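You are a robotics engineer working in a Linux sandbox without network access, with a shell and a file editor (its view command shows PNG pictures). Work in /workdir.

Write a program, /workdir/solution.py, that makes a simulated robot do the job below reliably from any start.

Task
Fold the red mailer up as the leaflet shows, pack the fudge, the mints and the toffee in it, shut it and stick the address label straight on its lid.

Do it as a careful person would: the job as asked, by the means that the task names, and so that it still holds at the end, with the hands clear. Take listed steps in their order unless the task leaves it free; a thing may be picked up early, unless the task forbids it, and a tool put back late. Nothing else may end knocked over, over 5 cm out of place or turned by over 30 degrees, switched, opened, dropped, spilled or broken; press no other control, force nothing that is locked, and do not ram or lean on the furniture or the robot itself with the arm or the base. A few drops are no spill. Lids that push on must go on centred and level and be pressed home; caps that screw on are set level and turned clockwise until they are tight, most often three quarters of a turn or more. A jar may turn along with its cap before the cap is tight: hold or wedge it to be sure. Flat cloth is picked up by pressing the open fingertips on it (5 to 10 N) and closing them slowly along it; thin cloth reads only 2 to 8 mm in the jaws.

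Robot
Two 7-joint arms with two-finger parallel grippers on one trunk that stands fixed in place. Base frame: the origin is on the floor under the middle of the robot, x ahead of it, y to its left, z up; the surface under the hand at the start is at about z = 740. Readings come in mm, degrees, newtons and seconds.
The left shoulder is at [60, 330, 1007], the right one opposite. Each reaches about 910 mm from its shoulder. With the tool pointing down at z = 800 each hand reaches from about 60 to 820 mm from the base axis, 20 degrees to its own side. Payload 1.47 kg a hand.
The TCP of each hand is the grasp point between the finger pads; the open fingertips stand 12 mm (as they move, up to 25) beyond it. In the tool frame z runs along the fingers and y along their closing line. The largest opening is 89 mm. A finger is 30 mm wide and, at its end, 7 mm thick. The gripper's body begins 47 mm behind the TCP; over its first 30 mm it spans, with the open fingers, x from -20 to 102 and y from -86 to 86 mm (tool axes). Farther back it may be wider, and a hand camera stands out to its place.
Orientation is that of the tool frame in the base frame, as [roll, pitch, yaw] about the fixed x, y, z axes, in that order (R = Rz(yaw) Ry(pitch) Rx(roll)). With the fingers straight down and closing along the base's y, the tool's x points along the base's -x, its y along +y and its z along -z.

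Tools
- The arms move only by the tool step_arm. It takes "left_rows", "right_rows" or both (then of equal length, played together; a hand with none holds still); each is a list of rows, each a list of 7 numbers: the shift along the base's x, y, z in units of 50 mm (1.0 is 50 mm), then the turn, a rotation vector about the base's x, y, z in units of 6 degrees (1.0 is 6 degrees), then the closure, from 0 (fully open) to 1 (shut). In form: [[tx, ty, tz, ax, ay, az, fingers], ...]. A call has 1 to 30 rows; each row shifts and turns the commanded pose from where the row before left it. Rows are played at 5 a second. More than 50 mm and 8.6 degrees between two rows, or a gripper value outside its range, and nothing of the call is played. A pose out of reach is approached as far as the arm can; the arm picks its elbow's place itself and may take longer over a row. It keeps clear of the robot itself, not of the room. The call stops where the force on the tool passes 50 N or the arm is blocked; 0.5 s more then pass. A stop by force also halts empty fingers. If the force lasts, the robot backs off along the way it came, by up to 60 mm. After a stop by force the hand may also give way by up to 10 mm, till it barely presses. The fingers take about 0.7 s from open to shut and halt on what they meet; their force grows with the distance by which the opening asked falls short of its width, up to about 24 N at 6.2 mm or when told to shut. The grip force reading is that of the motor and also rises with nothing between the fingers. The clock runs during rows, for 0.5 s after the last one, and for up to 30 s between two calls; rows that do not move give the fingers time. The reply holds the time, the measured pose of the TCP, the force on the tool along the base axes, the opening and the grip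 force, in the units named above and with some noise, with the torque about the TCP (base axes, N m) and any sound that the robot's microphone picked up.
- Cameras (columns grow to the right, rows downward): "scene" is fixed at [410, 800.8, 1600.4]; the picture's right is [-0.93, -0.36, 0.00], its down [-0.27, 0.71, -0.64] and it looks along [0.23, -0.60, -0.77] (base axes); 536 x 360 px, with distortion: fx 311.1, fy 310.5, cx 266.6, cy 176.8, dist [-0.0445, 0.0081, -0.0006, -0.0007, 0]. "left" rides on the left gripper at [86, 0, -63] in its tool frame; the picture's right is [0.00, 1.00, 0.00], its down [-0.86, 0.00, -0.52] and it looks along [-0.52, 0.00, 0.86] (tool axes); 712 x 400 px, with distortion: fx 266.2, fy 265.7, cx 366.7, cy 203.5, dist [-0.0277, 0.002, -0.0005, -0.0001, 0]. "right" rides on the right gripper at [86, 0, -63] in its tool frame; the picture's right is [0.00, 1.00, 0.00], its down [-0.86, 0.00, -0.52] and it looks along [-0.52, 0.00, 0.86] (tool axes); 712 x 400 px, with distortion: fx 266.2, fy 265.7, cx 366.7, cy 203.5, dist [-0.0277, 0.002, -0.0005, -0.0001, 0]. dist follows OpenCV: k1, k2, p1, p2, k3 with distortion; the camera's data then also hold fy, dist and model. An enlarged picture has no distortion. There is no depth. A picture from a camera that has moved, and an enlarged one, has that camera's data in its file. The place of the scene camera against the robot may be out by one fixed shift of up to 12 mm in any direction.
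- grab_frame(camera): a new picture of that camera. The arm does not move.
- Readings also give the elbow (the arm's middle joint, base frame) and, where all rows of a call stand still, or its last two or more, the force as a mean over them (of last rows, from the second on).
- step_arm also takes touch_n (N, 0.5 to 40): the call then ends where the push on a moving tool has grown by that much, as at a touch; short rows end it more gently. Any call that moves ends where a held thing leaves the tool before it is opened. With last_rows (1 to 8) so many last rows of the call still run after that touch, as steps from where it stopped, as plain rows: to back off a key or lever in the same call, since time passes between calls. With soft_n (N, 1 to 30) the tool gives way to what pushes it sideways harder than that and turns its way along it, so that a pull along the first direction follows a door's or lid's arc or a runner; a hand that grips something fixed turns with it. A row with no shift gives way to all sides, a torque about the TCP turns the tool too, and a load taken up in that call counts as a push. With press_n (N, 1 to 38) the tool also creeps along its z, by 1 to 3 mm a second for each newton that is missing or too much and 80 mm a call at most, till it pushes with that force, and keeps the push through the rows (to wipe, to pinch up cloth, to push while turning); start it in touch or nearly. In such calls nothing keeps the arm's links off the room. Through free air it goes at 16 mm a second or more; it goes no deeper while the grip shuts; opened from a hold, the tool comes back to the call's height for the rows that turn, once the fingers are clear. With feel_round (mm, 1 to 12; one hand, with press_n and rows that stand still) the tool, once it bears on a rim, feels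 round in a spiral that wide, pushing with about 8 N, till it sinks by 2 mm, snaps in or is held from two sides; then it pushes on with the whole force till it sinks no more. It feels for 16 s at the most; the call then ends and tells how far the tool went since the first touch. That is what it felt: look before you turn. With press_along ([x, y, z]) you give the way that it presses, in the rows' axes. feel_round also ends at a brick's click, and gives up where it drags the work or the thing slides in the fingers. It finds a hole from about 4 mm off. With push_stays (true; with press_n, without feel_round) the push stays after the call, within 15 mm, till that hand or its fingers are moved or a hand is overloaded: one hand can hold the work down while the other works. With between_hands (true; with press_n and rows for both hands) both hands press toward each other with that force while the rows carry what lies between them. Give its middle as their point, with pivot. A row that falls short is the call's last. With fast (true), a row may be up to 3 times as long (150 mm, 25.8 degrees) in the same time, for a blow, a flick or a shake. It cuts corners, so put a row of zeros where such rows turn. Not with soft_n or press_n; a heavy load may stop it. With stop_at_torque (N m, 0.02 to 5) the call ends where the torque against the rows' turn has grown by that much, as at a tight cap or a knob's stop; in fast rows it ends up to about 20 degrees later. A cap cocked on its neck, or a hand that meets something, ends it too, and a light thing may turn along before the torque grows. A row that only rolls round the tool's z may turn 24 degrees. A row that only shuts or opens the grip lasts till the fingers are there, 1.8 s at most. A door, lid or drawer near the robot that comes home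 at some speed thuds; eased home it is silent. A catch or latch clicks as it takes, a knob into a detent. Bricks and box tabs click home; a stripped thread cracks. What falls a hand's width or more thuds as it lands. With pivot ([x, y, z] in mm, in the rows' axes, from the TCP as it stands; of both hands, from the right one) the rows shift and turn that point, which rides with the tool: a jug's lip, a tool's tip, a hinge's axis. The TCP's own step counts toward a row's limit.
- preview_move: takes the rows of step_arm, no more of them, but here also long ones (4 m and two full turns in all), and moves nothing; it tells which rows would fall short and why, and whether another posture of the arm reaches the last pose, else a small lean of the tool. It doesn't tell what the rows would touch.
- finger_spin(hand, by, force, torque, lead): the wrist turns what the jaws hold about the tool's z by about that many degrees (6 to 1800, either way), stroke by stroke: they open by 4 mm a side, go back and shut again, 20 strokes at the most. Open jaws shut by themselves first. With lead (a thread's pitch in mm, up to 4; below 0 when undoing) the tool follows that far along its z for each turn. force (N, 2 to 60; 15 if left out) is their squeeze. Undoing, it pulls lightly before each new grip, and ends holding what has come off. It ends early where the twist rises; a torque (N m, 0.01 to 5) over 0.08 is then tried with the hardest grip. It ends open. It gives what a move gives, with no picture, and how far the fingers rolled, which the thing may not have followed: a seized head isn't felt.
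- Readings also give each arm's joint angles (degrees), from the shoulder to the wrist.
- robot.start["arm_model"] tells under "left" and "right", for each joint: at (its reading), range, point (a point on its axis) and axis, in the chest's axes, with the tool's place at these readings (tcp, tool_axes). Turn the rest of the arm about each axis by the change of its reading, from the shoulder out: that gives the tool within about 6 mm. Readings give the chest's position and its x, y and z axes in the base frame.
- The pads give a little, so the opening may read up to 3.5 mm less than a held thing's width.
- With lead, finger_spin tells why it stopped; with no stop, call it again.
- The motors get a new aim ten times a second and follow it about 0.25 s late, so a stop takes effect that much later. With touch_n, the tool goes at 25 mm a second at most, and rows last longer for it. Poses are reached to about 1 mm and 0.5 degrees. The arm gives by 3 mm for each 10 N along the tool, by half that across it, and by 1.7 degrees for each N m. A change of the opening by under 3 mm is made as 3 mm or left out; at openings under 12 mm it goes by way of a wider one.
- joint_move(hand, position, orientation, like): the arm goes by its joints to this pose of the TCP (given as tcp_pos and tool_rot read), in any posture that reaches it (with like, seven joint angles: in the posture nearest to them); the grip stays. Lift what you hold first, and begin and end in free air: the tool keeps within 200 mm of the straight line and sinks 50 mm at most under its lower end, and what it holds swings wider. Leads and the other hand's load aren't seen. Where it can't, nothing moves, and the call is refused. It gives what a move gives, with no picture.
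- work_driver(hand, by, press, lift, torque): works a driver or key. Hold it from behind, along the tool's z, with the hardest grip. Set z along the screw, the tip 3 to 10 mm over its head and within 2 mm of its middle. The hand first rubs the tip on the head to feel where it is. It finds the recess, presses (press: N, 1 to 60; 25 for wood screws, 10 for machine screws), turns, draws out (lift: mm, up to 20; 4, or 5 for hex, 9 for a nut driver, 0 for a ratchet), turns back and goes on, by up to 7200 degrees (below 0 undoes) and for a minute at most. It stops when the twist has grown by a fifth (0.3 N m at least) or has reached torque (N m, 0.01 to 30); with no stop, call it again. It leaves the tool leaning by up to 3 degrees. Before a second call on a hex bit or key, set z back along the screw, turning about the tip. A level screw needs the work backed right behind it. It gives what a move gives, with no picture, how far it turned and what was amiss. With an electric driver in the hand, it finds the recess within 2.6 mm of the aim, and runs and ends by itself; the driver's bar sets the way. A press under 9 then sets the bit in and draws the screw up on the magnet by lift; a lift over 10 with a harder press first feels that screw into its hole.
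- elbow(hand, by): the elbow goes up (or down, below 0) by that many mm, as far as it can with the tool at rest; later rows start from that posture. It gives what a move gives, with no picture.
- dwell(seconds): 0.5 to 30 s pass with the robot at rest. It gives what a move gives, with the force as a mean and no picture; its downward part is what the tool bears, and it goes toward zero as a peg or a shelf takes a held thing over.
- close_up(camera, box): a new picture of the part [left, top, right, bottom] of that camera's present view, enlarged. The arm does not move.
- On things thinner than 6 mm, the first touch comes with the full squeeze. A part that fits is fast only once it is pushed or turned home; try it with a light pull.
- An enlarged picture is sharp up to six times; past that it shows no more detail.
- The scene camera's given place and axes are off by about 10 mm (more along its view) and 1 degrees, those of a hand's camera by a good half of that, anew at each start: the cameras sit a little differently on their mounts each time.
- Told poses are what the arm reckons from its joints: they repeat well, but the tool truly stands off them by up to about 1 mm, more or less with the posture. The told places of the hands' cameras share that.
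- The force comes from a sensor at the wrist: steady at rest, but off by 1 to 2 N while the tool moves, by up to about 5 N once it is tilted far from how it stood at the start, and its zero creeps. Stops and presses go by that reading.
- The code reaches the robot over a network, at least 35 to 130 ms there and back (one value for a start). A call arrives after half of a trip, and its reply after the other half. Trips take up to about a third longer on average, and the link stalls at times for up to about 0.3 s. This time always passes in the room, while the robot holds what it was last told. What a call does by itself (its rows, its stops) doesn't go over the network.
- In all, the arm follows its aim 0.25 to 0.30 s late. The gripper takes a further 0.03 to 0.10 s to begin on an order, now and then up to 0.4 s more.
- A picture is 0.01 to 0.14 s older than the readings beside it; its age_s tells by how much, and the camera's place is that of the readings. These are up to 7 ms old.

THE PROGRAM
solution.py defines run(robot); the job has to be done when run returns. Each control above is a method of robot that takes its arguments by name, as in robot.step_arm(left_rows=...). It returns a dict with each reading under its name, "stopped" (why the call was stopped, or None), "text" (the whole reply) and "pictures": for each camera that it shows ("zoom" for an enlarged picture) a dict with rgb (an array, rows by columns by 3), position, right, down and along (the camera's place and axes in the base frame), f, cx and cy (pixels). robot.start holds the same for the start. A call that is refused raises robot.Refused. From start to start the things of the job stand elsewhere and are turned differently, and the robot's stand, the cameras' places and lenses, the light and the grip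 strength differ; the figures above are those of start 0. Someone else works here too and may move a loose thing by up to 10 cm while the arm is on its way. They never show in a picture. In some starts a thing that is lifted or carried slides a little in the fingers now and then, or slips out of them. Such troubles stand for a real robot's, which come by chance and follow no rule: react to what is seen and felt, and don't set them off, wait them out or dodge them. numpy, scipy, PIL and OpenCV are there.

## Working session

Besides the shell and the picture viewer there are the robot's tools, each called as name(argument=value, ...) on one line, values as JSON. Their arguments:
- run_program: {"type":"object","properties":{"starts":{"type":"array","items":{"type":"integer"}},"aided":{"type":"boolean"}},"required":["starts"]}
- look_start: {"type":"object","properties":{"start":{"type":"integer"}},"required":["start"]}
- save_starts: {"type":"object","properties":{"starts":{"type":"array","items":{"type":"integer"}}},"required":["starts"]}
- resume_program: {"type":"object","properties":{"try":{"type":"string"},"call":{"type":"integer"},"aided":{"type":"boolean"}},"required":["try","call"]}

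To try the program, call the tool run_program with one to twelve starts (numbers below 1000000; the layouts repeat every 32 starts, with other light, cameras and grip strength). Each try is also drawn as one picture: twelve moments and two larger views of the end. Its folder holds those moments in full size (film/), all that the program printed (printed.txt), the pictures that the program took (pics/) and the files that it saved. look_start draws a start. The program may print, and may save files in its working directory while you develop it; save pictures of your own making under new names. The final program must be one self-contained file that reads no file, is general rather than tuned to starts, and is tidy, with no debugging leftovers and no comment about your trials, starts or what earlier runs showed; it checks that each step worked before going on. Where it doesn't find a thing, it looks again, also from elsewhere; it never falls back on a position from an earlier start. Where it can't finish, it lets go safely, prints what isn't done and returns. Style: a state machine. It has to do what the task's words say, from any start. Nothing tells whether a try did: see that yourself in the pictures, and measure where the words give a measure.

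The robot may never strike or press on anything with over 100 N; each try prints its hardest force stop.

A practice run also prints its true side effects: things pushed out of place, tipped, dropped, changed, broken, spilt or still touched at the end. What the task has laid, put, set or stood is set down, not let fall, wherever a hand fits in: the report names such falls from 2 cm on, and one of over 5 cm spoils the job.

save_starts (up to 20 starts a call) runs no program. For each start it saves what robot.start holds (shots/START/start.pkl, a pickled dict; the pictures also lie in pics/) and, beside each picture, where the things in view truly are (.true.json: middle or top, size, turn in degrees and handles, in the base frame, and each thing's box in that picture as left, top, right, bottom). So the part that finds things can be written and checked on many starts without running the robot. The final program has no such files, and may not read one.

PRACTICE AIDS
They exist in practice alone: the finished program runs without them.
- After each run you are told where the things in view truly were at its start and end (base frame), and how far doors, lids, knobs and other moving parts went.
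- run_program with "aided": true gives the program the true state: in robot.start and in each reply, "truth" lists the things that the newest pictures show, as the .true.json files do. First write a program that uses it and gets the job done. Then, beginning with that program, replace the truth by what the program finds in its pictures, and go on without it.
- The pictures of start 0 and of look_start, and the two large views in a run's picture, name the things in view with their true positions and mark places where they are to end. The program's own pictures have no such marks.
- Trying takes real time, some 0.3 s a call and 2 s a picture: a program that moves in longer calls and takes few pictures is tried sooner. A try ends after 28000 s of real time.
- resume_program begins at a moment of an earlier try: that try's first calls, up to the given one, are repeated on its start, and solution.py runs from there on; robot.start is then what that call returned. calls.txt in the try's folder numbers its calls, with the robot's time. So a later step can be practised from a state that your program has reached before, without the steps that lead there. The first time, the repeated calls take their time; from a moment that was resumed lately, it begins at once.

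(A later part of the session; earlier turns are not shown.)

View /workdir/pics/m.png

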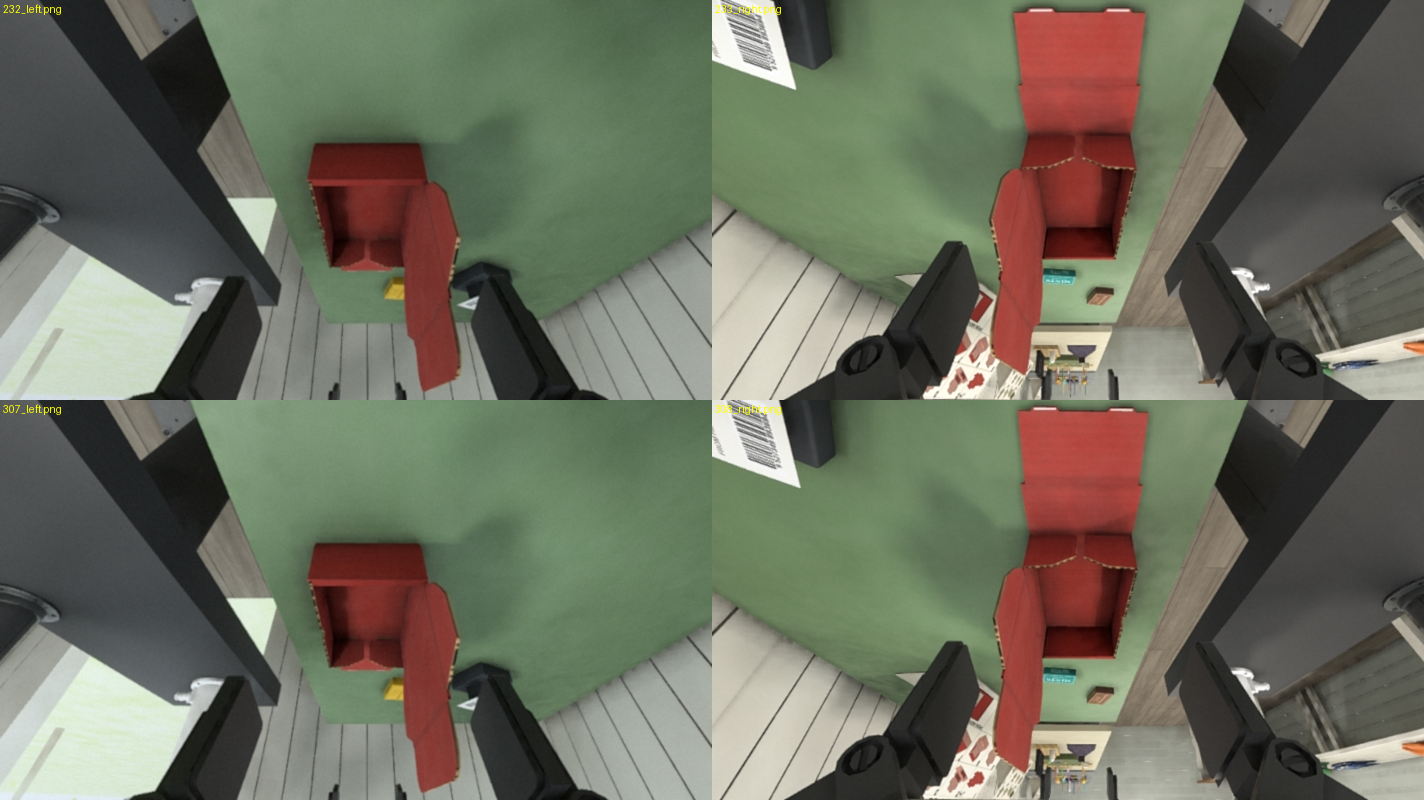

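```bash
cd /workdir && grep -n "def place_blank" -A42 src/g_job.py; python3 -m pyflakes --version 2>/dev/null; python3 -c "import pycodestyle" ; cat src/*.py | awk 'length>120{print NR": "$0}'
```

```text
321:    def place_blank(self):
322-        """Two fingertips drag the blank square to the table's edge, with its front wall overhanging.
323-
324-        They slip a little, so they aim beyond the goal when a short drag has not sufficed.
325-        """
326-        goal, short = self.places[0], 0
327-        for _ in range(14):
328-            self.watch()
329-            if self.in_place():
330-                return self.lift_lid if self.box["back"] < 35 else self.decide
331-            shift, angle = self.frame.offset(goal)
332-            short = short + 1 if shift < 15 and angle < 8 else 0
333-            aim = part_way(self.frame, goal, ramp(short, [1, 3], [1, 2]))
334-            route = drag_route(self.box, aim, self.edge, self.fixed(), self.loose())
335-            frames = [frame for frame in frames_along(route, 30, 6) if self.frame.offset(frame)[1] <= 62]
336-            turned = wrap(frames[-1].yaw - self.frame.yaw)
337-            across = 0 if angle <= 45 else wrap(-90 - turned / 2 - self.frame.yaw)
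338-            grips = [Frame(*frame.world([0, -12, 0])[:2], frame.yaw + across) for frame in frames]
339-            ways = {hand: [grip.place(DRAGGER, SIDE[hand]) for grip in grips] for hand in HANDS}
340-            self.hands.bring(ways, 100)
341-            self.drag(ways, 7)
342-            self.box.update(x=frames[-1].x, y=frames[-1].y, yaw=frames[-1].yaw)
343-        raise Trouble("the blank doesn't come to its place")
344-
345-    # ---- front and back wall
346-
347-    def raise_back(self):
348-        return self.clear_table if self.box["back"] < 35 else self.crease_back
349-
350-    def lift_lid(self):
351-        """One hand tips the blank over the table's edge, so that the other gets under the lid and raises it."""
352-        hands, edge = self.hands, self.edge_v()
353-        level = seesaw(edge, 0)
354-        aside = shifted(level, 60, 0, 130)._replace(axes=tool(90))
355-        hand = self.worker(UNDER_LID + LID_ARC[:5], [shifted(level, z=60), seesaw(edge, 27)])
356-        holder = OTHER[hand]
357-        self.unsure = [either("back", 0, 70)]
358-        self.start(holder, [aside, shifted(level, z=60), shifted(level, z=8)], [seesaw(edge, 27)])
359-        self.start(hand, UNDER_LID[:1], UNDER_LID + BACK_WALL_DOWN)
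360-        self.follow(holder, [level], step=3, wait=1)
361-        self.follow(holder, [seesaw(edge, tilt) for tilt in (9, 18, 27)], twist=3, wait=2)
362-        self.follow(hand, UNDER_LID[1:], step=15)
363-        self.follow(holder, [seesaw(edge, tilt) for tilt in (18, 9, 0, -3)], twist=3, wait=1)
1139:         return [view for pose in poses for view in self.look({hand: ROOM.place(pose, SIDE[hand]) for hand in HANDS}, 290)]
1672:         self.unsure = [[{"lid": lid, "flap": flap} for lid, flap in ((91.0, 88.0), (60.0, 50.0), (25.0, 55.0), (0.0, 10.0))]]
1702:         self.label, _ = self.hover(find_label, self.label, lambda label: (hand, [frame_of(label).place(OVER_LABEL, side)]))Traceback (most recent call last):
  File "<string>", line 1, in <module>
    import pycodestyle
ModuleNotFoundError: No module named 'pycodestyle'
```

```bash
cd /workdir && cat src/g_job.py
```

```text
# ------------------------------------------------------------------ the job

def either(crease, low, high):
    """The settings that a crease may have."""
    return [{crease: float(angle)} for angle in range(low, high + 1, 10)]


def wall_settings(wall):
    """The same for the front or back wall, whose ears splay out when it is folded far over."""
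    return [{**setting, **{f"{hand} {wall} ear": ear for hand in HANDS}}
            for setting in either(wall, 0, 110) for ear in (0.0, -20.0, -40.0)]


class Cell:
    """What is known about the things on the table, and the looks and small moves that all steps share."""

    def __init__(self, robot):
        self.robot, self.hands = robot, Hands(robot)
        self.mounts = {hand: np.zeros(6) for hand in HANDS}
        self.box = self.edge = self.easel = self.label = None
        self.sweets, self.packed, self.unsure = {}, [], []

    # ---- what is where

    @property
    def frame(self):
        return frame_of(self.box)

    def of(self, hand, poses):
        """Poses of the mailer's frame for this hand."""
        return self.frame.place(poses, SIDE[hand])

    def edge_v(self):
        """Where the table's edge runs in the mailer's frame."""
        return self.edge[0] + self.edge[1] * self.box["y"] - self.box["x"]

    def within(self, state):
        """Where a thing lies in the mailer's frame."""
        return self.frame.local(frame_of(state).origin)[:2]

    def inside(self, state):
        return (np.abs(self.within(state)) < [85, 40]).all()

    def fixed(self):
        return ([Obstacle(self.easel, 275, 0.25)] if self.easel is not None else []) + (
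            [block(self.label, STAND)] if self.label else [])

    def loose(self, but=None):
        return [block(state, SWEETS[name]) for name, state in self.sweets.items() if name not in self.packed + [but]]

    def panels(self):
        return [Obstacle(np.vstack([face.rim + 2 * face.skin, face.rim - 2 * face.skin])[:, :2],
                         face.rim[:, 2].max() - TABLE) for face in mailer_faces(self.box)]

    def open_table(self):
        where = on_table(self.edge)
        if self.easel is not None:
            where &= Obstacle(self.easel, 275).distances(np.dstack([GRID, np.zeros(GRID.shape[:2])])) > 10
        return where

    # ---- looking

    def view(self, hand):
        return View(self.robot.grab_frame(camera=hand)["pictures"][hand], self.mounts[hand])

    def look(self, poses, high=130):
        self.hands.bring({hand: [pose] for hand, pose in poses.items()}, high)
        return [self.view(hand) for hand in poses]

    def look_round(self, poses):
        return [view for pose in poses for view in self.look({hand: ROOM.place(pose, SIDE[hand]) for hand in HANDS}, 290)]

    def watch(self, hands=HANDS, glance=()):
        """Look at the mailer again: it may have been moved, and the creases that were worked on have changed."""
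        glances = [self.view(hand) for hand in glance]
        for pose in (WATCH, WATCH_HIGH, None):
            if pose:
                middle = square(*self.frame.world([0, 40, 0])[:2] - [40, 0])
                views = self.look({hand: middle.place(pose, SIDE[hand]) for hand in hands})
            elif hands == HANDS:
                views = self.look_round(SURVEY[1:])
            box, met = fit_mailer(views + glances * (pose is WATCH), self.box, self.unsure)
            if met > 0.45:
                moved, self.box = self.frame.offset(frame_of(box))[0], box
                if moved < 60 or not pose:
                    self.unsure = []
                    return views
        raise Trouble("the mailer isn't where it was")

    def find_things(self, views):
        where = self.open_table()
        for name in SWEETS:
            found = name not in self.packed and find_sweet(views, name, where)
            if found:
                self.sweets[name] = found
        self.label = find_label(views, where) or self.label
        return self.label and len(self.sweets) == len(SWEETS)

    def hover(self, find, state, plan):
        """Look at a thing from where its plan starts, till it is found to lie where the plan expects it."""
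        for _ in range(4):
            hand, poses = plan(state)
            self.hands.bring({hand: poses}, self.clear_height(hand, poses[0]))
            seen = find([self.view(hand)], near(state, 170) & self.open_table())
            if not seen:
                seen = find(self.look_round(SURVEY + SEARCH), self.open_table())
                if not seen:
                    break
            elif math.hypot(seen["x"] - state["x"], seen["y"] - state["y"]) < 25:
                return seen, hand
            state = seen
        raise Trouble("a thing isn't to be found")

    # ---- choosing

    def rating(self, hand, poses, obstacles):
        return min(self.hands.ease(hand, poses), room(swept(poses), obstacles))

    def clear_height(self, hand, goal):
        """How high the hand has to go on its way to this pose."""
        obstacles = self.panels() + self.fixed()
        return next((high for high in (130, 170, 220)
                     if room(swept(over(self.hands.aim[hand], goal, high)[:2]), obstacles) > 20), 270)

    def worker(self, work, support=None):
        """The hand that has more room for this work while the other one gives that support."""
        def rated(hand):
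            ratings = [self.rating(hand, self.of(hand, work), self.fixed())]
            if support:
                ratings.append(self.rating(OTHER[hand], self.of(OTHER[hand], support), self.fixed()))
            return sorted(ratings)

        return max((RIGHT, LEFT), key=rated)

    # ---- small moves

    def follow(self, hand, poses, **options):
        return self.hands.move({hand: self.of(hand, poses)}, **options)

    def start(self, hand, poses, then=(), high=130):
        """Go to the first of the poses and on through the others, in a posture that also suits what follows."""
        self.hands.bring({hand: self.of(hand, [*poses, *then])}, high)
        if poses[1:]:
            self.follow(hand, poses[1:])

    def lift(self, hand, height=60):
        self.hands.move({hand: self.hands.by(hand, z=height)})

    def drag(self, ways, force):
        """Press the fingertips on what lies under them and take it along; then make up for the arms' give."""
        hands = self.hands
        hands.move({hand: hands.by(hand, z=-12) for hand in ways}, step=4, touch_n=2)
        pressing = {"press_n": force, "press_along": [0, 0, -1]}
        hands.move({hand: hands.aim[hand] for hand in ways}, wait=5, **pressing)

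        def level(hand, pose):
            return shifted(pose, z=hands.aim[hand].tip[2] - pose.tip[2])

        hands.move({hand: [level(hand, pose) for pose in way] for hand, way in ways.items()},
                   step=12, twist=3, wait=1, **pressing)
        lags = {hand: np.clip(way[-1].tip - hands.measured(hand).tip, -6, 6)[:2] for hand, way in ways.items()}
        hands.move({hand: level(hand, shifted(way[-1], *lags[hand])) for hand, way in ways.items()}, wait=1, **pressing)
        hands.move({hand: hands.by(hand, z=60) for hand in ways})

    def overfold(self, hand, end, first, target):
        """Fold a wall down by steps till it is so far over that it will spring back to upright."""
        angle = first
        for _ in range(9):
            self.follow(hand, [overfold(end, angle)], step=4, wait=1)
            reached = overfold_angle(end, self.frame.local(self.hands.measured(hand).tip))
            if reached > target - 1 or self.hands.force(hand)[2] > 34:
                return
            angle += min(12, 1.3 * (target - reached))

    def grip(self, hand, astride, shut, high):
        """Take hold of an upright panel."""
        self.start(hand, astride[:1], astride, high)
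        if self.follow(hand, astride[1:], touch_n=9):
            raise Trouble("a finger has landed on the card")
        self.follow(hand, [shut], step=1, wait=3)
        if not 1 < self.hands.gap(hand) < 9:
            raise Trouble("the fingers haven't got the card")

    def fold(self, hand, approach, fold, leave):
        self.start(hand, approach, fold + leave)
        self.follow(hand, fold, step=12, wait=2)
        self.follow(hand, leave, step=20)

    def sweet_finder(self, name):
        return lambda views, where: find_sweet(views, name, where)

    def slide_aside(self, name, busy):
        """Slide a sweet to where it is out of the way and can be gripped."""
        size = SWEETS[name]

        def way(state):
            goal = parking_place(state, size, busy, self.loose(name) + self.panels(), self.fixed(), self.edge)
            return slide_way(state, goal), goal

        def plan(state):
            poses = way(state)[0]
            return (LEFT if state["y"] > self.box["y"] else RIGHT), [shifted(poses[0], gap=OPEN)] + poses

        state, hand = self.hover(self.sweet_finder(name), self.sweets[name], plan)
        self.sweets[name] = state
        if self.inside(state):
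            return
        poses, goal = way(state)
        self.hands.move({hand: [poses[0], shifted(poses[1], z=4)]})
        self.drag({hand: poses[2:3]}, 4)
        self.hands.move({hand: shifted(poses[3], gap=OPEN)}, wait=1)
        self.sweets[name] = find_sweet([self.view(hand)], name, near(goal, 260) & self.open_table()) or goal

    def retreat(self):
        """Set down a sweet or let go of the card, and draw both hands back along their fingers."""
        hands = self.hands
        for hand in HANDS:
            hands.resync(hand)
            if hands.aim[hand].gap < 1 < hands.gap(hand):
                if hands.gap(hand) > 15:
                    hands.move({hand: hands.by(hand, z=TABLE + 3 - hands.aim[hand].tip[2])}, step=5, touch_n=4)
                hands.jaws(hand, min(OPEN, max(26, hands.gap(hand) + 8)))
            if hands.aim[hand].tip[2] < TABLE + 200:
                hands.move({hand: hands.by(hand, *(-70 * hands.aim[hand].axes[:, 2]))}, step=20)


class Job(Cell):
    """A state machine. `decide` checks what has been achieved and names the step that is due."""

    def __init__(self, robot):
        super().__init__(robot)
        self.places, self.labelled = None, False
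        self.done, self.visits = set(), Counter()

    def run(self):
        state = self.decide
        while state:
            try:
                state = state()
            except (Trouble, self.robot.Refused, ValueError, cv2.error) as trouble:
                print(f"{state.__name__}: {trouble}")
                self.visits["trouble"] += 1
                state = self.recover if self.visits["trouble"] < 12 else None
        self.finish()

    def goals(self):
        """What is to be done, in its order: the words for it, whether it holds, and the step towards it."""
        def folded(part, least):
            return all(self.box[crease] > least for crease in CREASES if crease.endswith(part))

        return (("find the things", lambda: self.places, self.survey),
                ("raise the back wall", lambda: folded("back", 76), self.raise_back),
                ("raise the front wall", lambda: folded("front", 76), self.raise_front),
                ("fold the ears", lambda: folded("ear", 40), self.fold_ears),
                ("fold the side walls", lambda: folded("outer", 80), self.fold_side),
                ("pack the sweets", lambda: len(self.packed) == len(SWEETS), self.pack),
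                ("fold the wings", lambda: folded("wing", 70), self.fold_wing),
                ("shut the lid", lambda: folded("lid", 85), self.shut_lid),
                ("stick on the label", lambda: self.labelled, self.stick_label))

    def decide(self):
        for goal, holds, step in self.goals():
            if goal not in self.done and not holds():
                self.visits[goal] += 1
                return step if self.visits[goal] <= 9 else None
            self.done.add(goal)
        return None

    def check(self):
        self.watch()
        return self.decide

    def recover(self):
        self.retreat()
        return self.check if self.places else self.decide

    def finish(self):
        try:
            self.retreat()
            self.hands.bring({hand: [ROOM.place(REST, SIDE[hand])] for hand in HANDS}, 270)
        except (Trouble, self.robot.Refused) as trouble:
            print(f"finish: {trouble}")
        left = [goal for goal, _, _ in self.goals() if goal not in self.done]
        print("Not done: " + ", ".join(left) if left else "The mailer is packed, shut and labelled.")

    # ---- getting ready

    def survey(self):
        views = self.look_round(SURVEY)
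        if find_blank(views) is None:
            views += self.look_round(SEARCH)
        blank = find_blank(views)
        if blank is None:
            raise Trouble("no flat mailer is to be seen")
        self.box, met = calibrate(views, self.mounts, blank)
        self.edge = find_table_edge(views[4:])
        if met < 0.4 or self.edge is None:
            raise Trouble("the mailer or the table's edge can't be made out")
        self.easel = find_easel(views, self.box, on_table(self.edge))
        if not self.find_things(views) and not self.find_things(views + self.look_round(SEARCH)):
            raise Trouble("a sweet or the label isn't to be seen")
        self.places = work_places(self.edge, self.fixed())
        return self.decide

    def in_place(self):
        shift, angle = self.frame.offset(self.places[0])
        return shift < 14 and angle < 2.5 and -6 < self.edge_v() - OVERHANG < 4

    def clear_table(self):
        """Slide the sweets out of the way of the blank and of the hands."""
        first, second = self.places
        route = drag_route(self.box, first, self.edge, self.fixed(), self.loose())
        busy = np.vstack([mailer_swept(self.box, route + [second]), work_points(second, BOX_WORK)])
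        for name in sorted(self.sweets, key=lambda name: -abs(self.sweets[name]["y"])):
            if self.visits[name] < 2 and room(busy, [block(self.sweets[name], SWEETS[name])]) < 5:
                self.visits[name] += 1
                self.slide_aside(name, busy)
                return self.clear_table
        return self.place_blank

    def place_blank(self):
        """Two fingertips drag the blank square to the table's edge, with its front wall overhanging.

        They slip a little, so they aim beyond the goal when a short drag has not sufficed.
        """
        goal, short = self.places[0], 0
        for _ in range(14):
            self.watch()
            if self.in_place():
                return self.lift_lid if self.box["back"] < 35 else self.decide
            shift, angle = self.frame.offset(goal)
            short = short + 1 if shift < 15 and angle < 8 else 0
            aim = part_way(self.frame, goal, ramp(short, [1, 3], [1, 2]))
            route = drag_route(self.box, aim, self.edge, self.fixed(), self.loose())
            frames = [frame for frame in frames_along(route, 30, 6) if self.frame.offset(frame)[1] <= 62]
< truncated lines 337-383 >
...BACK_WALL_FREE, step=15)
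        return self.check

    def raise_front(self):
        overhangs = -95 < self.edge_v() < -54 and self.frame.offset(self.places[0])[1] < 10
        return self.crease_front if overhangs or self.box["front"] > 30 else self.place_blank

    def crease_front(self):
        """A finger scoops the front wall up from below the table's edge and folds it far over."""
        hand = self.worker(TO_FRONT + SCOOP + FRONT_WALL_UP, ON_FLOOR)
        self.unsure = [wall_settings("front")]
        self.start(OTHER[hand], ON_FLOOR, high=200)
        self.hands.press(OTHER[hand], 25, stay=True)
        self.start(hand, TO_FRONT, SCOOP + FRONT_WALL_UP + FRONT_WALL_FREE)
        self.follow(hand, SCOOP, step=4)
        self.follow(hand, FRONT_WALL_UP, step=6)
        self.overfold(hand, -1, 150, 164)
        self.follow(hand, FRONT_WALL_FREE, step=12)
        self.follow(OTHER[hand], ON_FLOOR[1::-1])
        return self.check

    # ---- ears and side walls

    def hold_in_place(self, hand):
        """Grip the front wall, and slide the mailer to where both arms have room if it isn't there."""
        self.grip(hand, ASTRIDE_FRONT, GRIP_FRONT, 130)
        shift, angle = self.frame.offset(self.places[1])
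        if shift > 20 or angle > 6:
            frames = frames_along([self.frame, self.places[1]])
            self.hands.move({hand: [frame.place(GRIP_FRONT, SIDE[hand]) for frame in frames]}, step=15, wait=1)
            self.box.update(x=frames[-1].x, y=frames[-1].y, yaw=frames[-1].yaw)
            self.watch([OTHER[hand]])

    def let_go_front(self, hand):
        self.hands.jaws(hand, 30, wait=2)
        self.follow(hand, [shifted(GRIP_FRONT, 30, 0, 90, 30)])

    def fold_ears(self):
        hand = RIGHT if min(self.box["right back ear"], self.box["right front ear"]) <= 40 else LEFT
        self.hold_in_place(OTHER[hand])
        self.unsure = [[{ear: 90.0}] + either(ear, -50, 10) for ear in (f"{hand} back ear", f"{hand} front ear")]
        for end in (1, -1):
            self.fold(hand, *ear_fold(end))
        self.square_back(hand)
        self.let_go_front(OTHER[hand])
        return self.check

    def square_back(self, hand):
        """Push the back wall upright, so that its ears lie on the floor."""
        self.unsure.append(either("back", 70, 90))
        self.start(hand, BEHIND_LID[:1], BEHIND_LID)
        self.follow(hand, BEHIND_LID[1:], step=20, wait=3)
        self.follow(hand, BEHIND_LID[1::-1], step=30)

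    def fold_side(self):
        """A side panel is rolled over the ears and latched, while the other hand holds the front wall."""
        hand = LEFT if self.box["left outer"] <= 80 else RIGHT
        self.hold_in_place(OTHER[hand])
        self.unsure = [[side_wall(hand, *angles)
                        for angles in (LATCHED, (55, 37, 68), (40, 37, 68), (45, 0, 0), (0, 0, 0))]]
        if self.box["back"] < 86:
            self.square_back(hand)
        if self.box[f"{hand} inner"] < 35:
            self.roll_side(hand)
        else:
            way = side_again(self.box[f"{hand} outer"])
            self.start(hand, way[:1], way + SIDE_IN + OFF_SIDE)
            self.follow(hand, way[1:], step=10, wait=1)
        self.follow(hand, SIDE_IN[:-1], step=3)
        self.latch(hand)
        self.follow(hand, OFF_SIDE[:1], wait=2)
        self.follow(hand, OFF_SIDE[1:])
        self.let_go_front(OTHER[hand])
        self.watch(glance=[hand])
        if self.box[f"{hand} outer"] > 80:
            self.box.update(side_wall(hand, *LATCHED))
        return self.decide

    def roll_side(self, hand):
        """The holding hand tips the mailer a little, so that a finger gets under the flat side panel."""
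        holder = OTHER[hand]
        level, side = self.hands.aim[holder], SIDE[holder]
        tipped = swung(level, self.frame.world([103 * side, 0, 0]), turn(*self.frame.axes[:, 1] * 6 * side))
        self.start(hand, TO_SIDE[:1], TO_SIDE + UNDER_SIDE + SIDE_UP + SIDE_OVER + SIDE_IN + OFF_SIDE)
        self.hands.move({hand: self.of(hand, TO_SIDE[1]), holder: tipped})
        self.hands.move({hand: self.of(hand, UNDER_SIDE), holder: [tipped, tipped, level]}, step=15)
        self.follow(hand, SIDE_UP, step=20, wait=1)
        self.follow(hand, SIDE_OVER, step=10, wait=1)

    def latch(self, hand):
        """The jaws squeeze the tabs over their slots, then hold the wall loosely while the palm presses it home."""
        hands = self.hands
        hands.heard = ""
        for gap, force in ((9.8, 16), (9.8, 19), (10.5, 19), (9.2, 19), (10.3, 12), (9.8, 23), (8.6, 19), (11, 23)):
            self.follow(hand, SIDE_IN[-2:], step=8, wait=3)
            hands.jaws(hand, PALM_ON_SIDE.gap)
            self.follow(hand, [PALM_ON_SIDE], step=6, wait=1)
            hands.jaws(hand, gap, wait=3)
            hands.press(hand, force, rows=8)
            hands.move({hand: hands.by(hand, gap=15)}, wait=3, press_n=force, press_along=[0, 0, -1])
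            if "click" in hands.heard:
                hands.press(hand, 22)
                return

    # ---- packing

    def carry_way(self, hand, grasp, u):
        """From a grasp round the upright lid to above a place in the mailer."""
        way = [shifted(grasp, z=95, gap=0)]
        beside, behind, _ = self.frame.local(grasp.tip) * [SIDE[hand], 1, 1]
        if behind > 59:
            way.append(way[0]._replace(tip=self.frame.world([max(beside, 270) * SIDE[hand], behind, 100])))
        if beside > 110 or behind > 59:
            way.append(self.of(hand, BESIDE_BOX))
        return way + [self.of(hand, at(u, 3, 100, PACKER))]

    def best_grasp(self, name, state):
        """The hand for a sweet, its way down to it and into the mailer, and how much room that leaves."""
        hand = LEFT if state["y"] > self.box["y"] else RIGHT
        if self.inside(state):
            return hand, self.of(hand, [OVER_BOX]), math.inf
        obstacles = self.fixed() + self.loose(name) + self.panels()
        ways = [(way + self.carry_way(hand, way[-1], 0), room(swept(way), obstacles))
                for way in grasps(state, SWEETS[name])]
        return hand, *max(((way, min(clearance, self.hands.ease(hand, way))) for way, clearance in ways),
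                          key=lambda rated: min(15, rated[1]) - rated[0][0].axes[0, 0])

    def pick(self, hand, name):
        """Grip a sweet by its narrow sides."""
        hands, size = self.hands, SWEETS[name]
        way = max(grasps(self.sweets[name], size), key=lambda way: way[0].axes[:, 0] @ hands.aim[hand].axes[:, 0])
        hands.move({hand: way[:2]})
        if hands.move({hand: way[2]}, step=5, touch_n=7):
            raise Trouble(f"the fingers have landed on the {name}")
        hands.jaws(hand, size[1])
        hands.jaws(hand, 0, wait=2)
        if abs(hands.gap(hand) - size[1]) > 6:
            hands.jaws(hand, way[2].gap)
            raise Trouble(f"the fingers haven't got the {name}")

    def carry(self, hand, name, u):
        """Set the gripped sweet down in the mailer; if it meets a wall, try a little to either side."""
        hands = self.hands
        hands.move({hand: self.carry_way(hand, hands.aim[hand], u)}, step=30, carrying=True)
        self.sweets[name].update(x=hands.aim[hand].tip[0], y=hands.aim[hand].tip[1])
        for v in (3, 11, -5, 19, -13):
            if hands.gap(hand) < 10:
                raise Trouble(f"the {name} slipped out")
            self.follow(hand, [at(u, v, 72, PACKER)])
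            self.follow(hand, [at(u, v, 3 if u else ABOVE_SWEETS, PACKER)], step=5, touch_n=4)
            if hands.aim[hand].tip[2] < TABLE + 30:
                break
        else:
            self.follow(hand, [at(u, v, 100, PACKER), BESIDE_BOX], step=30)
            self.sweets[name].update(x=hands.aim[hand].tip[0], y=hands.aim[hand].tip[1])
            raise Trouble(f"the {name} doesn't go in")
        hands.jaws(hand, SWEETS[name][1] + 6, wait=2)
        hands.move({hand: [hands.by(hand, z=70), self.of(hand, shifted(OVER_BOX, u))]}, step=25, wait=1)

    def slot(self, hand):
        """Where the next sweet goes, as this hand's u."""
        taken = [self.within(self.sweets[name])[0] * SIDE[hand] for name in self.packed]
        return 37 if not taken else -math.copysign(37, taken[0]) if len(taken) == 1 else 0

    def settle(self, hand, name, slot):
        """A sweet that has fallen into the mailer is slid to its place."""
        u, v = self.within(self.sweets[name]) * [SIDE[hand], 1]
        if abs(u - slot) > 9 and not (slot and 1 < u / slot < 1.65):
            above = at(np.clip(u, -60, 60), np.clip(v, -15, 15), 90, PACKER)
            self.follow(hand, [above, shifted(above, z=-50)], wait=1)
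            self.follow(hand, [shifted(above, z=-70)], step=5, touch_n=3)
            self.drag({hand: self.of(hand, [shifted(above, slot - u, 3 - v)])}, 4)
            self.sweets[name].update(zip("xy", self.frame.world([slot * SIDE[hand], 3, 0])))

    def spread(self, hand):
        """The fingertips go between two sweets and push them apart, as far as leaves room for the lid's wings."""
        self.follow(hand, SPREAD[:2], wait=2)
        if not self.follow(hand, SPREAD[2:3], step=5, touch_n=6):
            self.follow(hand, SPREAD[3:-1], step=3, wait=2)
            self.follow(hand, SPREAD[-1:], wait=1)
        self.lift(hand, 85)

    def pack(self):
        """Two sweets go in side by side and are pushed apart; the narrowest goes between them."""
        name = min((name for name in SWEETS if name not in self.packed), key=lambda name: name == "mints")
        hand, _, rating = self.best_grasp(name, self.sweets[name])
        if rating < 4 and self.visits[name + " freed"] < 2:
            self.visits[name + " freed"] += 1
            self.slide_aside(name, work_points(self.frame, BOX_WORK))
            return self.pack
        self.sweets[name], hand = self.hover(self.sweet_finder(name), self.sweets[name],
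                                             lambda state: self.best_grasp(name, state)[:2])
        slot = self.slot(hand)
        if not self.inside(self.sweets[name]):
            self.pick(hand, name)
            self.carry(hand, name, slot)
            seen = find_sweet([self.view(hand)], name, near(self.box, 110) & self.open_table())
            if not seen or not self.inside(seen):
                raise Trouble(f"the {name} isn't in the mailer")
            self.sweets[name] = seen
        self.settle(hand, name, slot)
        self.packed.append(name)
        if len(self.packed) == 2:
            self.spread(hand)
        return self.check

    # ---- the lid

    def fold_wing(self):
        hand = RIGHT if self.box["right wing"] <= 70 else LEFT
        holder = OTHER[hand]
        self.unsure = [either(f"{hand} wing", -20, 110)]
        self.grip(holder, ASTRIDE_FLAP, shifted(ASTRIDE_FLAP[-1], gap=0), 270)
        self.fold(hand, *wing_fold())
        self.hands.jaws(holder, 50, wait=2)
        self.follow(holder, [ASTRIDE_FLAP[0], shifted(ASTRIDE_FLAP[0], 150, -40)])
        return self.check

    def shut_lid(self):
        """One hand backs the mailer; the other creases the flap, tucks it in and presses the lid home."""
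        hand = self.worker(FLAP_DOWN + FLAP_HELD + tuck(0), BACKSTOP)
        holder, lid, flap = OTHER[hand], self.box["lid"], self.box["flap"]
        self.unsure = [[{"lid": lid, "flap": flap} for lid, flap in ((91.0, 88.0), (60.0, 50.0), (25.0, 55.0), (0.0, 10.0))]]
        self.start(holder, BACKSTOP)
        if flap < 40:
            self.crease_flap(hand)
        else:
            astride = astride_corner(lid, flap, gap=38)
            self.start(hand, [shifted(astride, z=35), astride], tuck(lid), high=270)
        self.follow(hand, tuck(lid), step=6, wait=1)
        self.follow(hand, [ON_LID], step=5, touch_n=14)
        self.lift(hand)
        self.follow(holder, [shifted(BACKSTOP[-1], v=25), BACKSTOP[0]])
        return self.check

    def crease_flap(self, hand):
        """The flap is kinked in the jaws and pressed down level; there the jaws open astride its crease."""
        self.grip(hand, ASTRIDE_FLAP, kink(0, 0), 270)
        self.follow(hand, KINK, step=6, twist=5, wait=1)
        self.hands.jaws(hand, 40)
        self.follow(hand, [shifted(KINK[-1], 20, -18, 60, 40)])
        self.start(hand, FLAP_DOWN[:1], FLAP_DOWN + FLAP_HELD + tuck(0), high=270)
        self.follow(hand, FLAP_DOWN[1:], step=6, wait=1)
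        self.follow(hand, FLAP_HELD, step=3, wait=1)

    # ---- the label

    def stick_label(self):
        """One hand peels the label off its stand and lays it on the lid; the other presses it down."""
        hands = self.hands
        hand = LEFT if self.label["y"] > self.box["y"] else RIGHT
        helper, side = OTHER[hand], SIDE[hand]
        self.label, _ = self.hover(find_label, self.label, lambda label: (hand, [frame_of(label).place(OVER_LABEL, side)]))
        stand = frame_of(self.label)
        axes = max((tool(camera, 0, -lean) for lean in (45, 35, 25) for camera in (180, 0)), key=lambda axes: min(
            8, hands.ease(hand, stand.place(label_pick(axes), side) + self.of(hand, label_lay(axes, side)))))
        pick, lay = stand.place(label_pick(axes), side), label_lay(axes, side)
        hands.bring({hand: pick + self.of(hand, lay)}, 160)
        hands.move({hand: pick[1]}, step=25)
        hands.move({hand: pick[2]}, step=8, wait=1)
        hands.move({hand: pick[3]}, step=2, wait=3)
        hands.move({hand: hands.by(hand, z=45)}, step=4)
        self.lift(hand, 40)
        if fit_label([self.view(hand)], self.label):
            raise Trouble("the label has stayed on its stand")
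        self.watch([helper])
        self.follow(hand, lay[:1], step=25)
        self.follow(hand, lay[1:], step=4, wait=1)
        u = LABEL_SPOT * SIDE[helper]
        self.start(helper, [at(u + 80, 40, 130, SMOOTHER), at(u, 25, 80, SMOOTHER)])
        self.follow(helper, [at(u, 25, 55, SMOOTHER)], step=4, touch_n=4)
        self.follow(hand, [shifted(lay[-1], z=2, gap=14)], wait=3)
        self.follow(hand, [shifted(lay[-1], 0, -25, 14, 14), shifted(lay[-1], 0, -40, 32, 14)], step=8)
        self.follow(hand, [shifted(lay[-1], 150, -40, 110, 14)._replace(axes=tool(90))])
        for v in (30, 0, -30):
            self.follow(helper, [at(u, v, 72, SMOOTHER)])
            self.follow(helper, [at(u, v, 50, SMOOTHER)], step=4, touch_n=7)
            self.lift(helper, 12)
        return self.check_label

    def check_label(self):
        """A label that sticks askew can't be put right."""
        views = self.watch()
        x, y, _ = self.frame.world([LABEL_SPOT, 0, 0])
        seen = fit_label(views, {"x": x, "y": y, "z": LID_TOP, "yaw": self.box["yaw"]})
        self.labelled = bool(seen) and abs(wrap(seen["yaw"] - self.box["yaw"], 180)) < 6
        return None if seen and not self.labelled else self.decide


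def run(robot):
    Job(robot).run()
```

```bash
cd /workdir && cat build.py ed.py tail_dev.py && wc -l src/*
```

```text
"""build.py [final] | [stop=GOAL] [resume=RUN:CALL]"""
import sys,dev,glob,pickle,base64,zlib
a=dict(x.split('=') if '=' in x else (x,1) for x in sys.argv[1:])
s=dev.core()
if 'final' not in a:
    R=''
    if 'resume' in a:
        r,c=a['resume'].split(':'); d=glob.glob(f'/workdir/runs/{r}*')[0]
        R=base64.b64encode(zlib.compress(pickle.load(open(d+'/snaps.pkl','rb'))[int(c)])).decode(); print(d,'resume call',int(c)-sum('REFUSED' in l and int(l.split()[0])<=int(c) for l in open(d+'/log.txt')))
    s+=open('/workdir/tail_dev.py').read()+f"STOP={a.get('stop','')!r}\nRESUME={R!r}\nMOST={a.get('most',4)}\n"
    if 'extra' in a: s+=open(a['extra']).read()
open('/workdir/solution.py','w').write(s); compile(s,'s','exec')
def edit(f,*pairs):
    p='/workdir/'+('src/' if f[1]=='_' else '')+f; s=open(p).read()
    for a,b in zip(pairs[::2],pairs[1::2]):
        assert s.count(a)==1,(s.count(a),a)
        s=s.replace(a,b)
    open(p,'w').write(s)


# ================================================================== development harness
import pickle, base64, time, traceback, zlib
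np.set_printoptions(suppress=True, linewidth=200, precision=1)
TN = {"front": "front wall", "back": "back wall", "lid": "lid", "flap": "tuck flap"}
for _h in HANDS:
    TN.update({f"{_h} front ear": f"{_h} front ear", f"{_h} back ear": f"{_h} back ear", f"{_h} wing": f"{_h} lid wing",
               f"{_h} outer": f"{_h} outer wall", f"{_h} top": f"{_h} wall top", f"{_h} inner": f"{_h} inner wall"})
def _short(c): return c.replace("left ", "L").replace("right ", "R").replace("front ear", "fe").replace("back ear", "be")
class Proxy:
    def __init__(s, robot, n):
        s.r, s.n, s.start, s.Refused, s.T, s.now, s.clock = robot, n, dict(robot.start), robot.Refused, {}, {}, robot.start["clock"]
        s.log = open("log.txt", "w"); s.job = None
    def __getattr__(s, name):
        def call(**k):
            import sys
            f = sys._getframe(1); where = []
            while f:
                if f.f_code.co_name not in ("play", "move", "follow", "run", "wrapped", "<listcomp>", "<module>", "<lambda>") and "self" in f.f_locals and isinstance(f.f_locals["self"], (Cell, Hands)):
                    where.append(f"{f.f_code.co_name}:{f.f_lineno}")
                f = f.f_back
            s.n += 1
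            try: r = getattr(s.r, name)(**k)
            except s.Refused as e:
                print(s.n, "REFUSED", name, e, file=s.log, flush=True); raise
            s.clock = r.get("clock", s.clock)
            for t in r.get("truth", []): s.T[t["name"]] = s.now[t["name"]] = t
            line = f"{s.n} {s.clock:.0f}s {name[:5]} {' '.join(where[::-1])}"
            if name != "grab_frame":
                for h in HANDS:
                    if h + "_rows" in k or k.get("hand") == h:
                        F = s.job.frame if s.job.box else ROOM; a = Rotation.from_euler("xyz", r[h + "_tool_rot"], degrees=True).as_matrix(); g = r[h + "_finger_gap"]
                        line += f" |{h[0]} {F.local(np.array(r[h + '_tcp_pos']) + a[:, 2] * finger_reach(min(g, 88.7))).round()} F{(F.axes.T @ np.array(r.get(h + '_mean force', r[h + '_force']))).round()} g{g:.1f}" + (" q" + str(np.array(r[h + "_joint angles"]).round().astype(int)).replace("  ", " ") if r["stopped"] else "")
                notes = [l for l in r["text"].split("\n") if not l.startswith(("left_", "right_", "chest", "clock", "left joints", "right joints")) and "changed by as much" not in l and "stops so far" not in l]
                if notes: line += " NOTE " + " / ".join(x[:150] for x in notes)
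            else: line += " " + k["camera"]
            print(line, file=s.log, flush=True)
            return r
        return call
_fit = fit_mailer
def fit_mailer(views, state, choices):
    out = _fit(views, state, choices); MET.append(int(100 * out[1])); FITS.append((JOB[0].robot.n, len(views), dict(state), choices, (dict(out[0]), out[1]), dict(JOB[0].robot.now))); return out
MET, FITS, JOB = [], [], []
KEEP = ("mounts", "box", "edge", "easel", "label", "sweets", "packed", "unsure", "places", "labelled", "done", "visits")
def report(job):
    P = job.robot; o = ""
    if job.box and MET:
        b = job.box; t = P.now.get("red mailer"); o += f" met{MET} ({b['x']:.0f},{b['y']:.0f},{b['yaw']:.0f})"
        if t: o += f" err({b['x'] - t['centre'][0]:.0f},{b['y'] - t['centre'][1]:.0f},{wrap(b['yaw'] - t['yaw']):.0f})"
        for c in CREASES:
            t = P.now.get("red mailer " + TN[c]); v = t and t["now"]
            if abs(b[c] - SHOWN.get(c, (0, 0))[0]) > 5 or (t and abs(v - SHOWN.get(c, (0, 0))[1]) > 5):
                o += f" {_short(c)}={b[c]:.0f}" + (f"/{v:.0f}" if t else ""); SHOWN[c] = (b[c], v if t else b[c])
    MET.clear(); P.now.clear(); return o
SHOWN = {}
def run(robot):
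    saved = pickle.loads(zlib.decompress(base64.b64decode(RESUME))) if RESUME else None
    P = Proxy(robot, saved["n"] if saved else 0)
    if saved: P.start["arm_model"], P.start["chest position"] = saved["model"]
    job = P.job = Job(P); JOB[:] = [job]; snaps = {}
    if saved:
        for k in KEEP:
            if k in saved["job"]: setattr(job, k, saved["job"][k])
        if job.places: job.places = [Frame(*p) for p in job.places]
        job.hands.aim = {h: Pose(*p) for h, p in saved["aim"].items()}
    for name in [n for n, f in vars(Job).items() if callable(f)]:
        def wrapit(name, f):
            def wrapped(*a, **k):
                if name == "decide":
                    d = {k: getattr(job, k) for k in KEEP if hasattr(job, k)}
                    if d["places"]: d["places"] = [(p.x, p.y, p.yaw) for p in d["places"]]
                    snaps[P.n] = pickle.dumps(dict(n=P.n, job=d, aim={h: tuple(p) for h, p in job.hands.aim.items()}, model=(P.start["arm_model"], P.start["chest position"])))
                    pickle.dump(snaps, open("snaps.pkl", "wb")); pickle.dump(FITS, open("fits.pkl", "wb"))
                    o = report(job)
                    if o: print("   ", o)
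                    if STOP and STOP in job.done or sum(job.visits[g[0]] > MOST for g in job.goals()): return None
                elif name in STATES:
                    o = report(job)
                    if o: print("   ", o)
                    print(f"{P.n} {P.clock:.0f}s {name}")
                return f(*a, **k)
            wrapped.__name__ = name
            return wrapped
        if name == "decide" or name in STATES: setattr(job, name, wrapit(name, getattr(job, name)))
    try:
        if saved: job.watch()
        job.run()
    except Exception: print(traceback.format_exc()[-900:])
    print("end", P.n, P.clock, report(job))
STATES = "survey clear_table place_blank lift_lid crease_back crease_front fold_ears fold_side pack fold_wing shut_lid stick_label recover check_label".split()
  140 src/a_base.py
  202 src/b_motion.py
   84 src/c_model.py
  280 src/d_sight.py
  203 src/e_paths.py
  159 src/f_plan.py
  672 src/g_job.py
 1740 total
```

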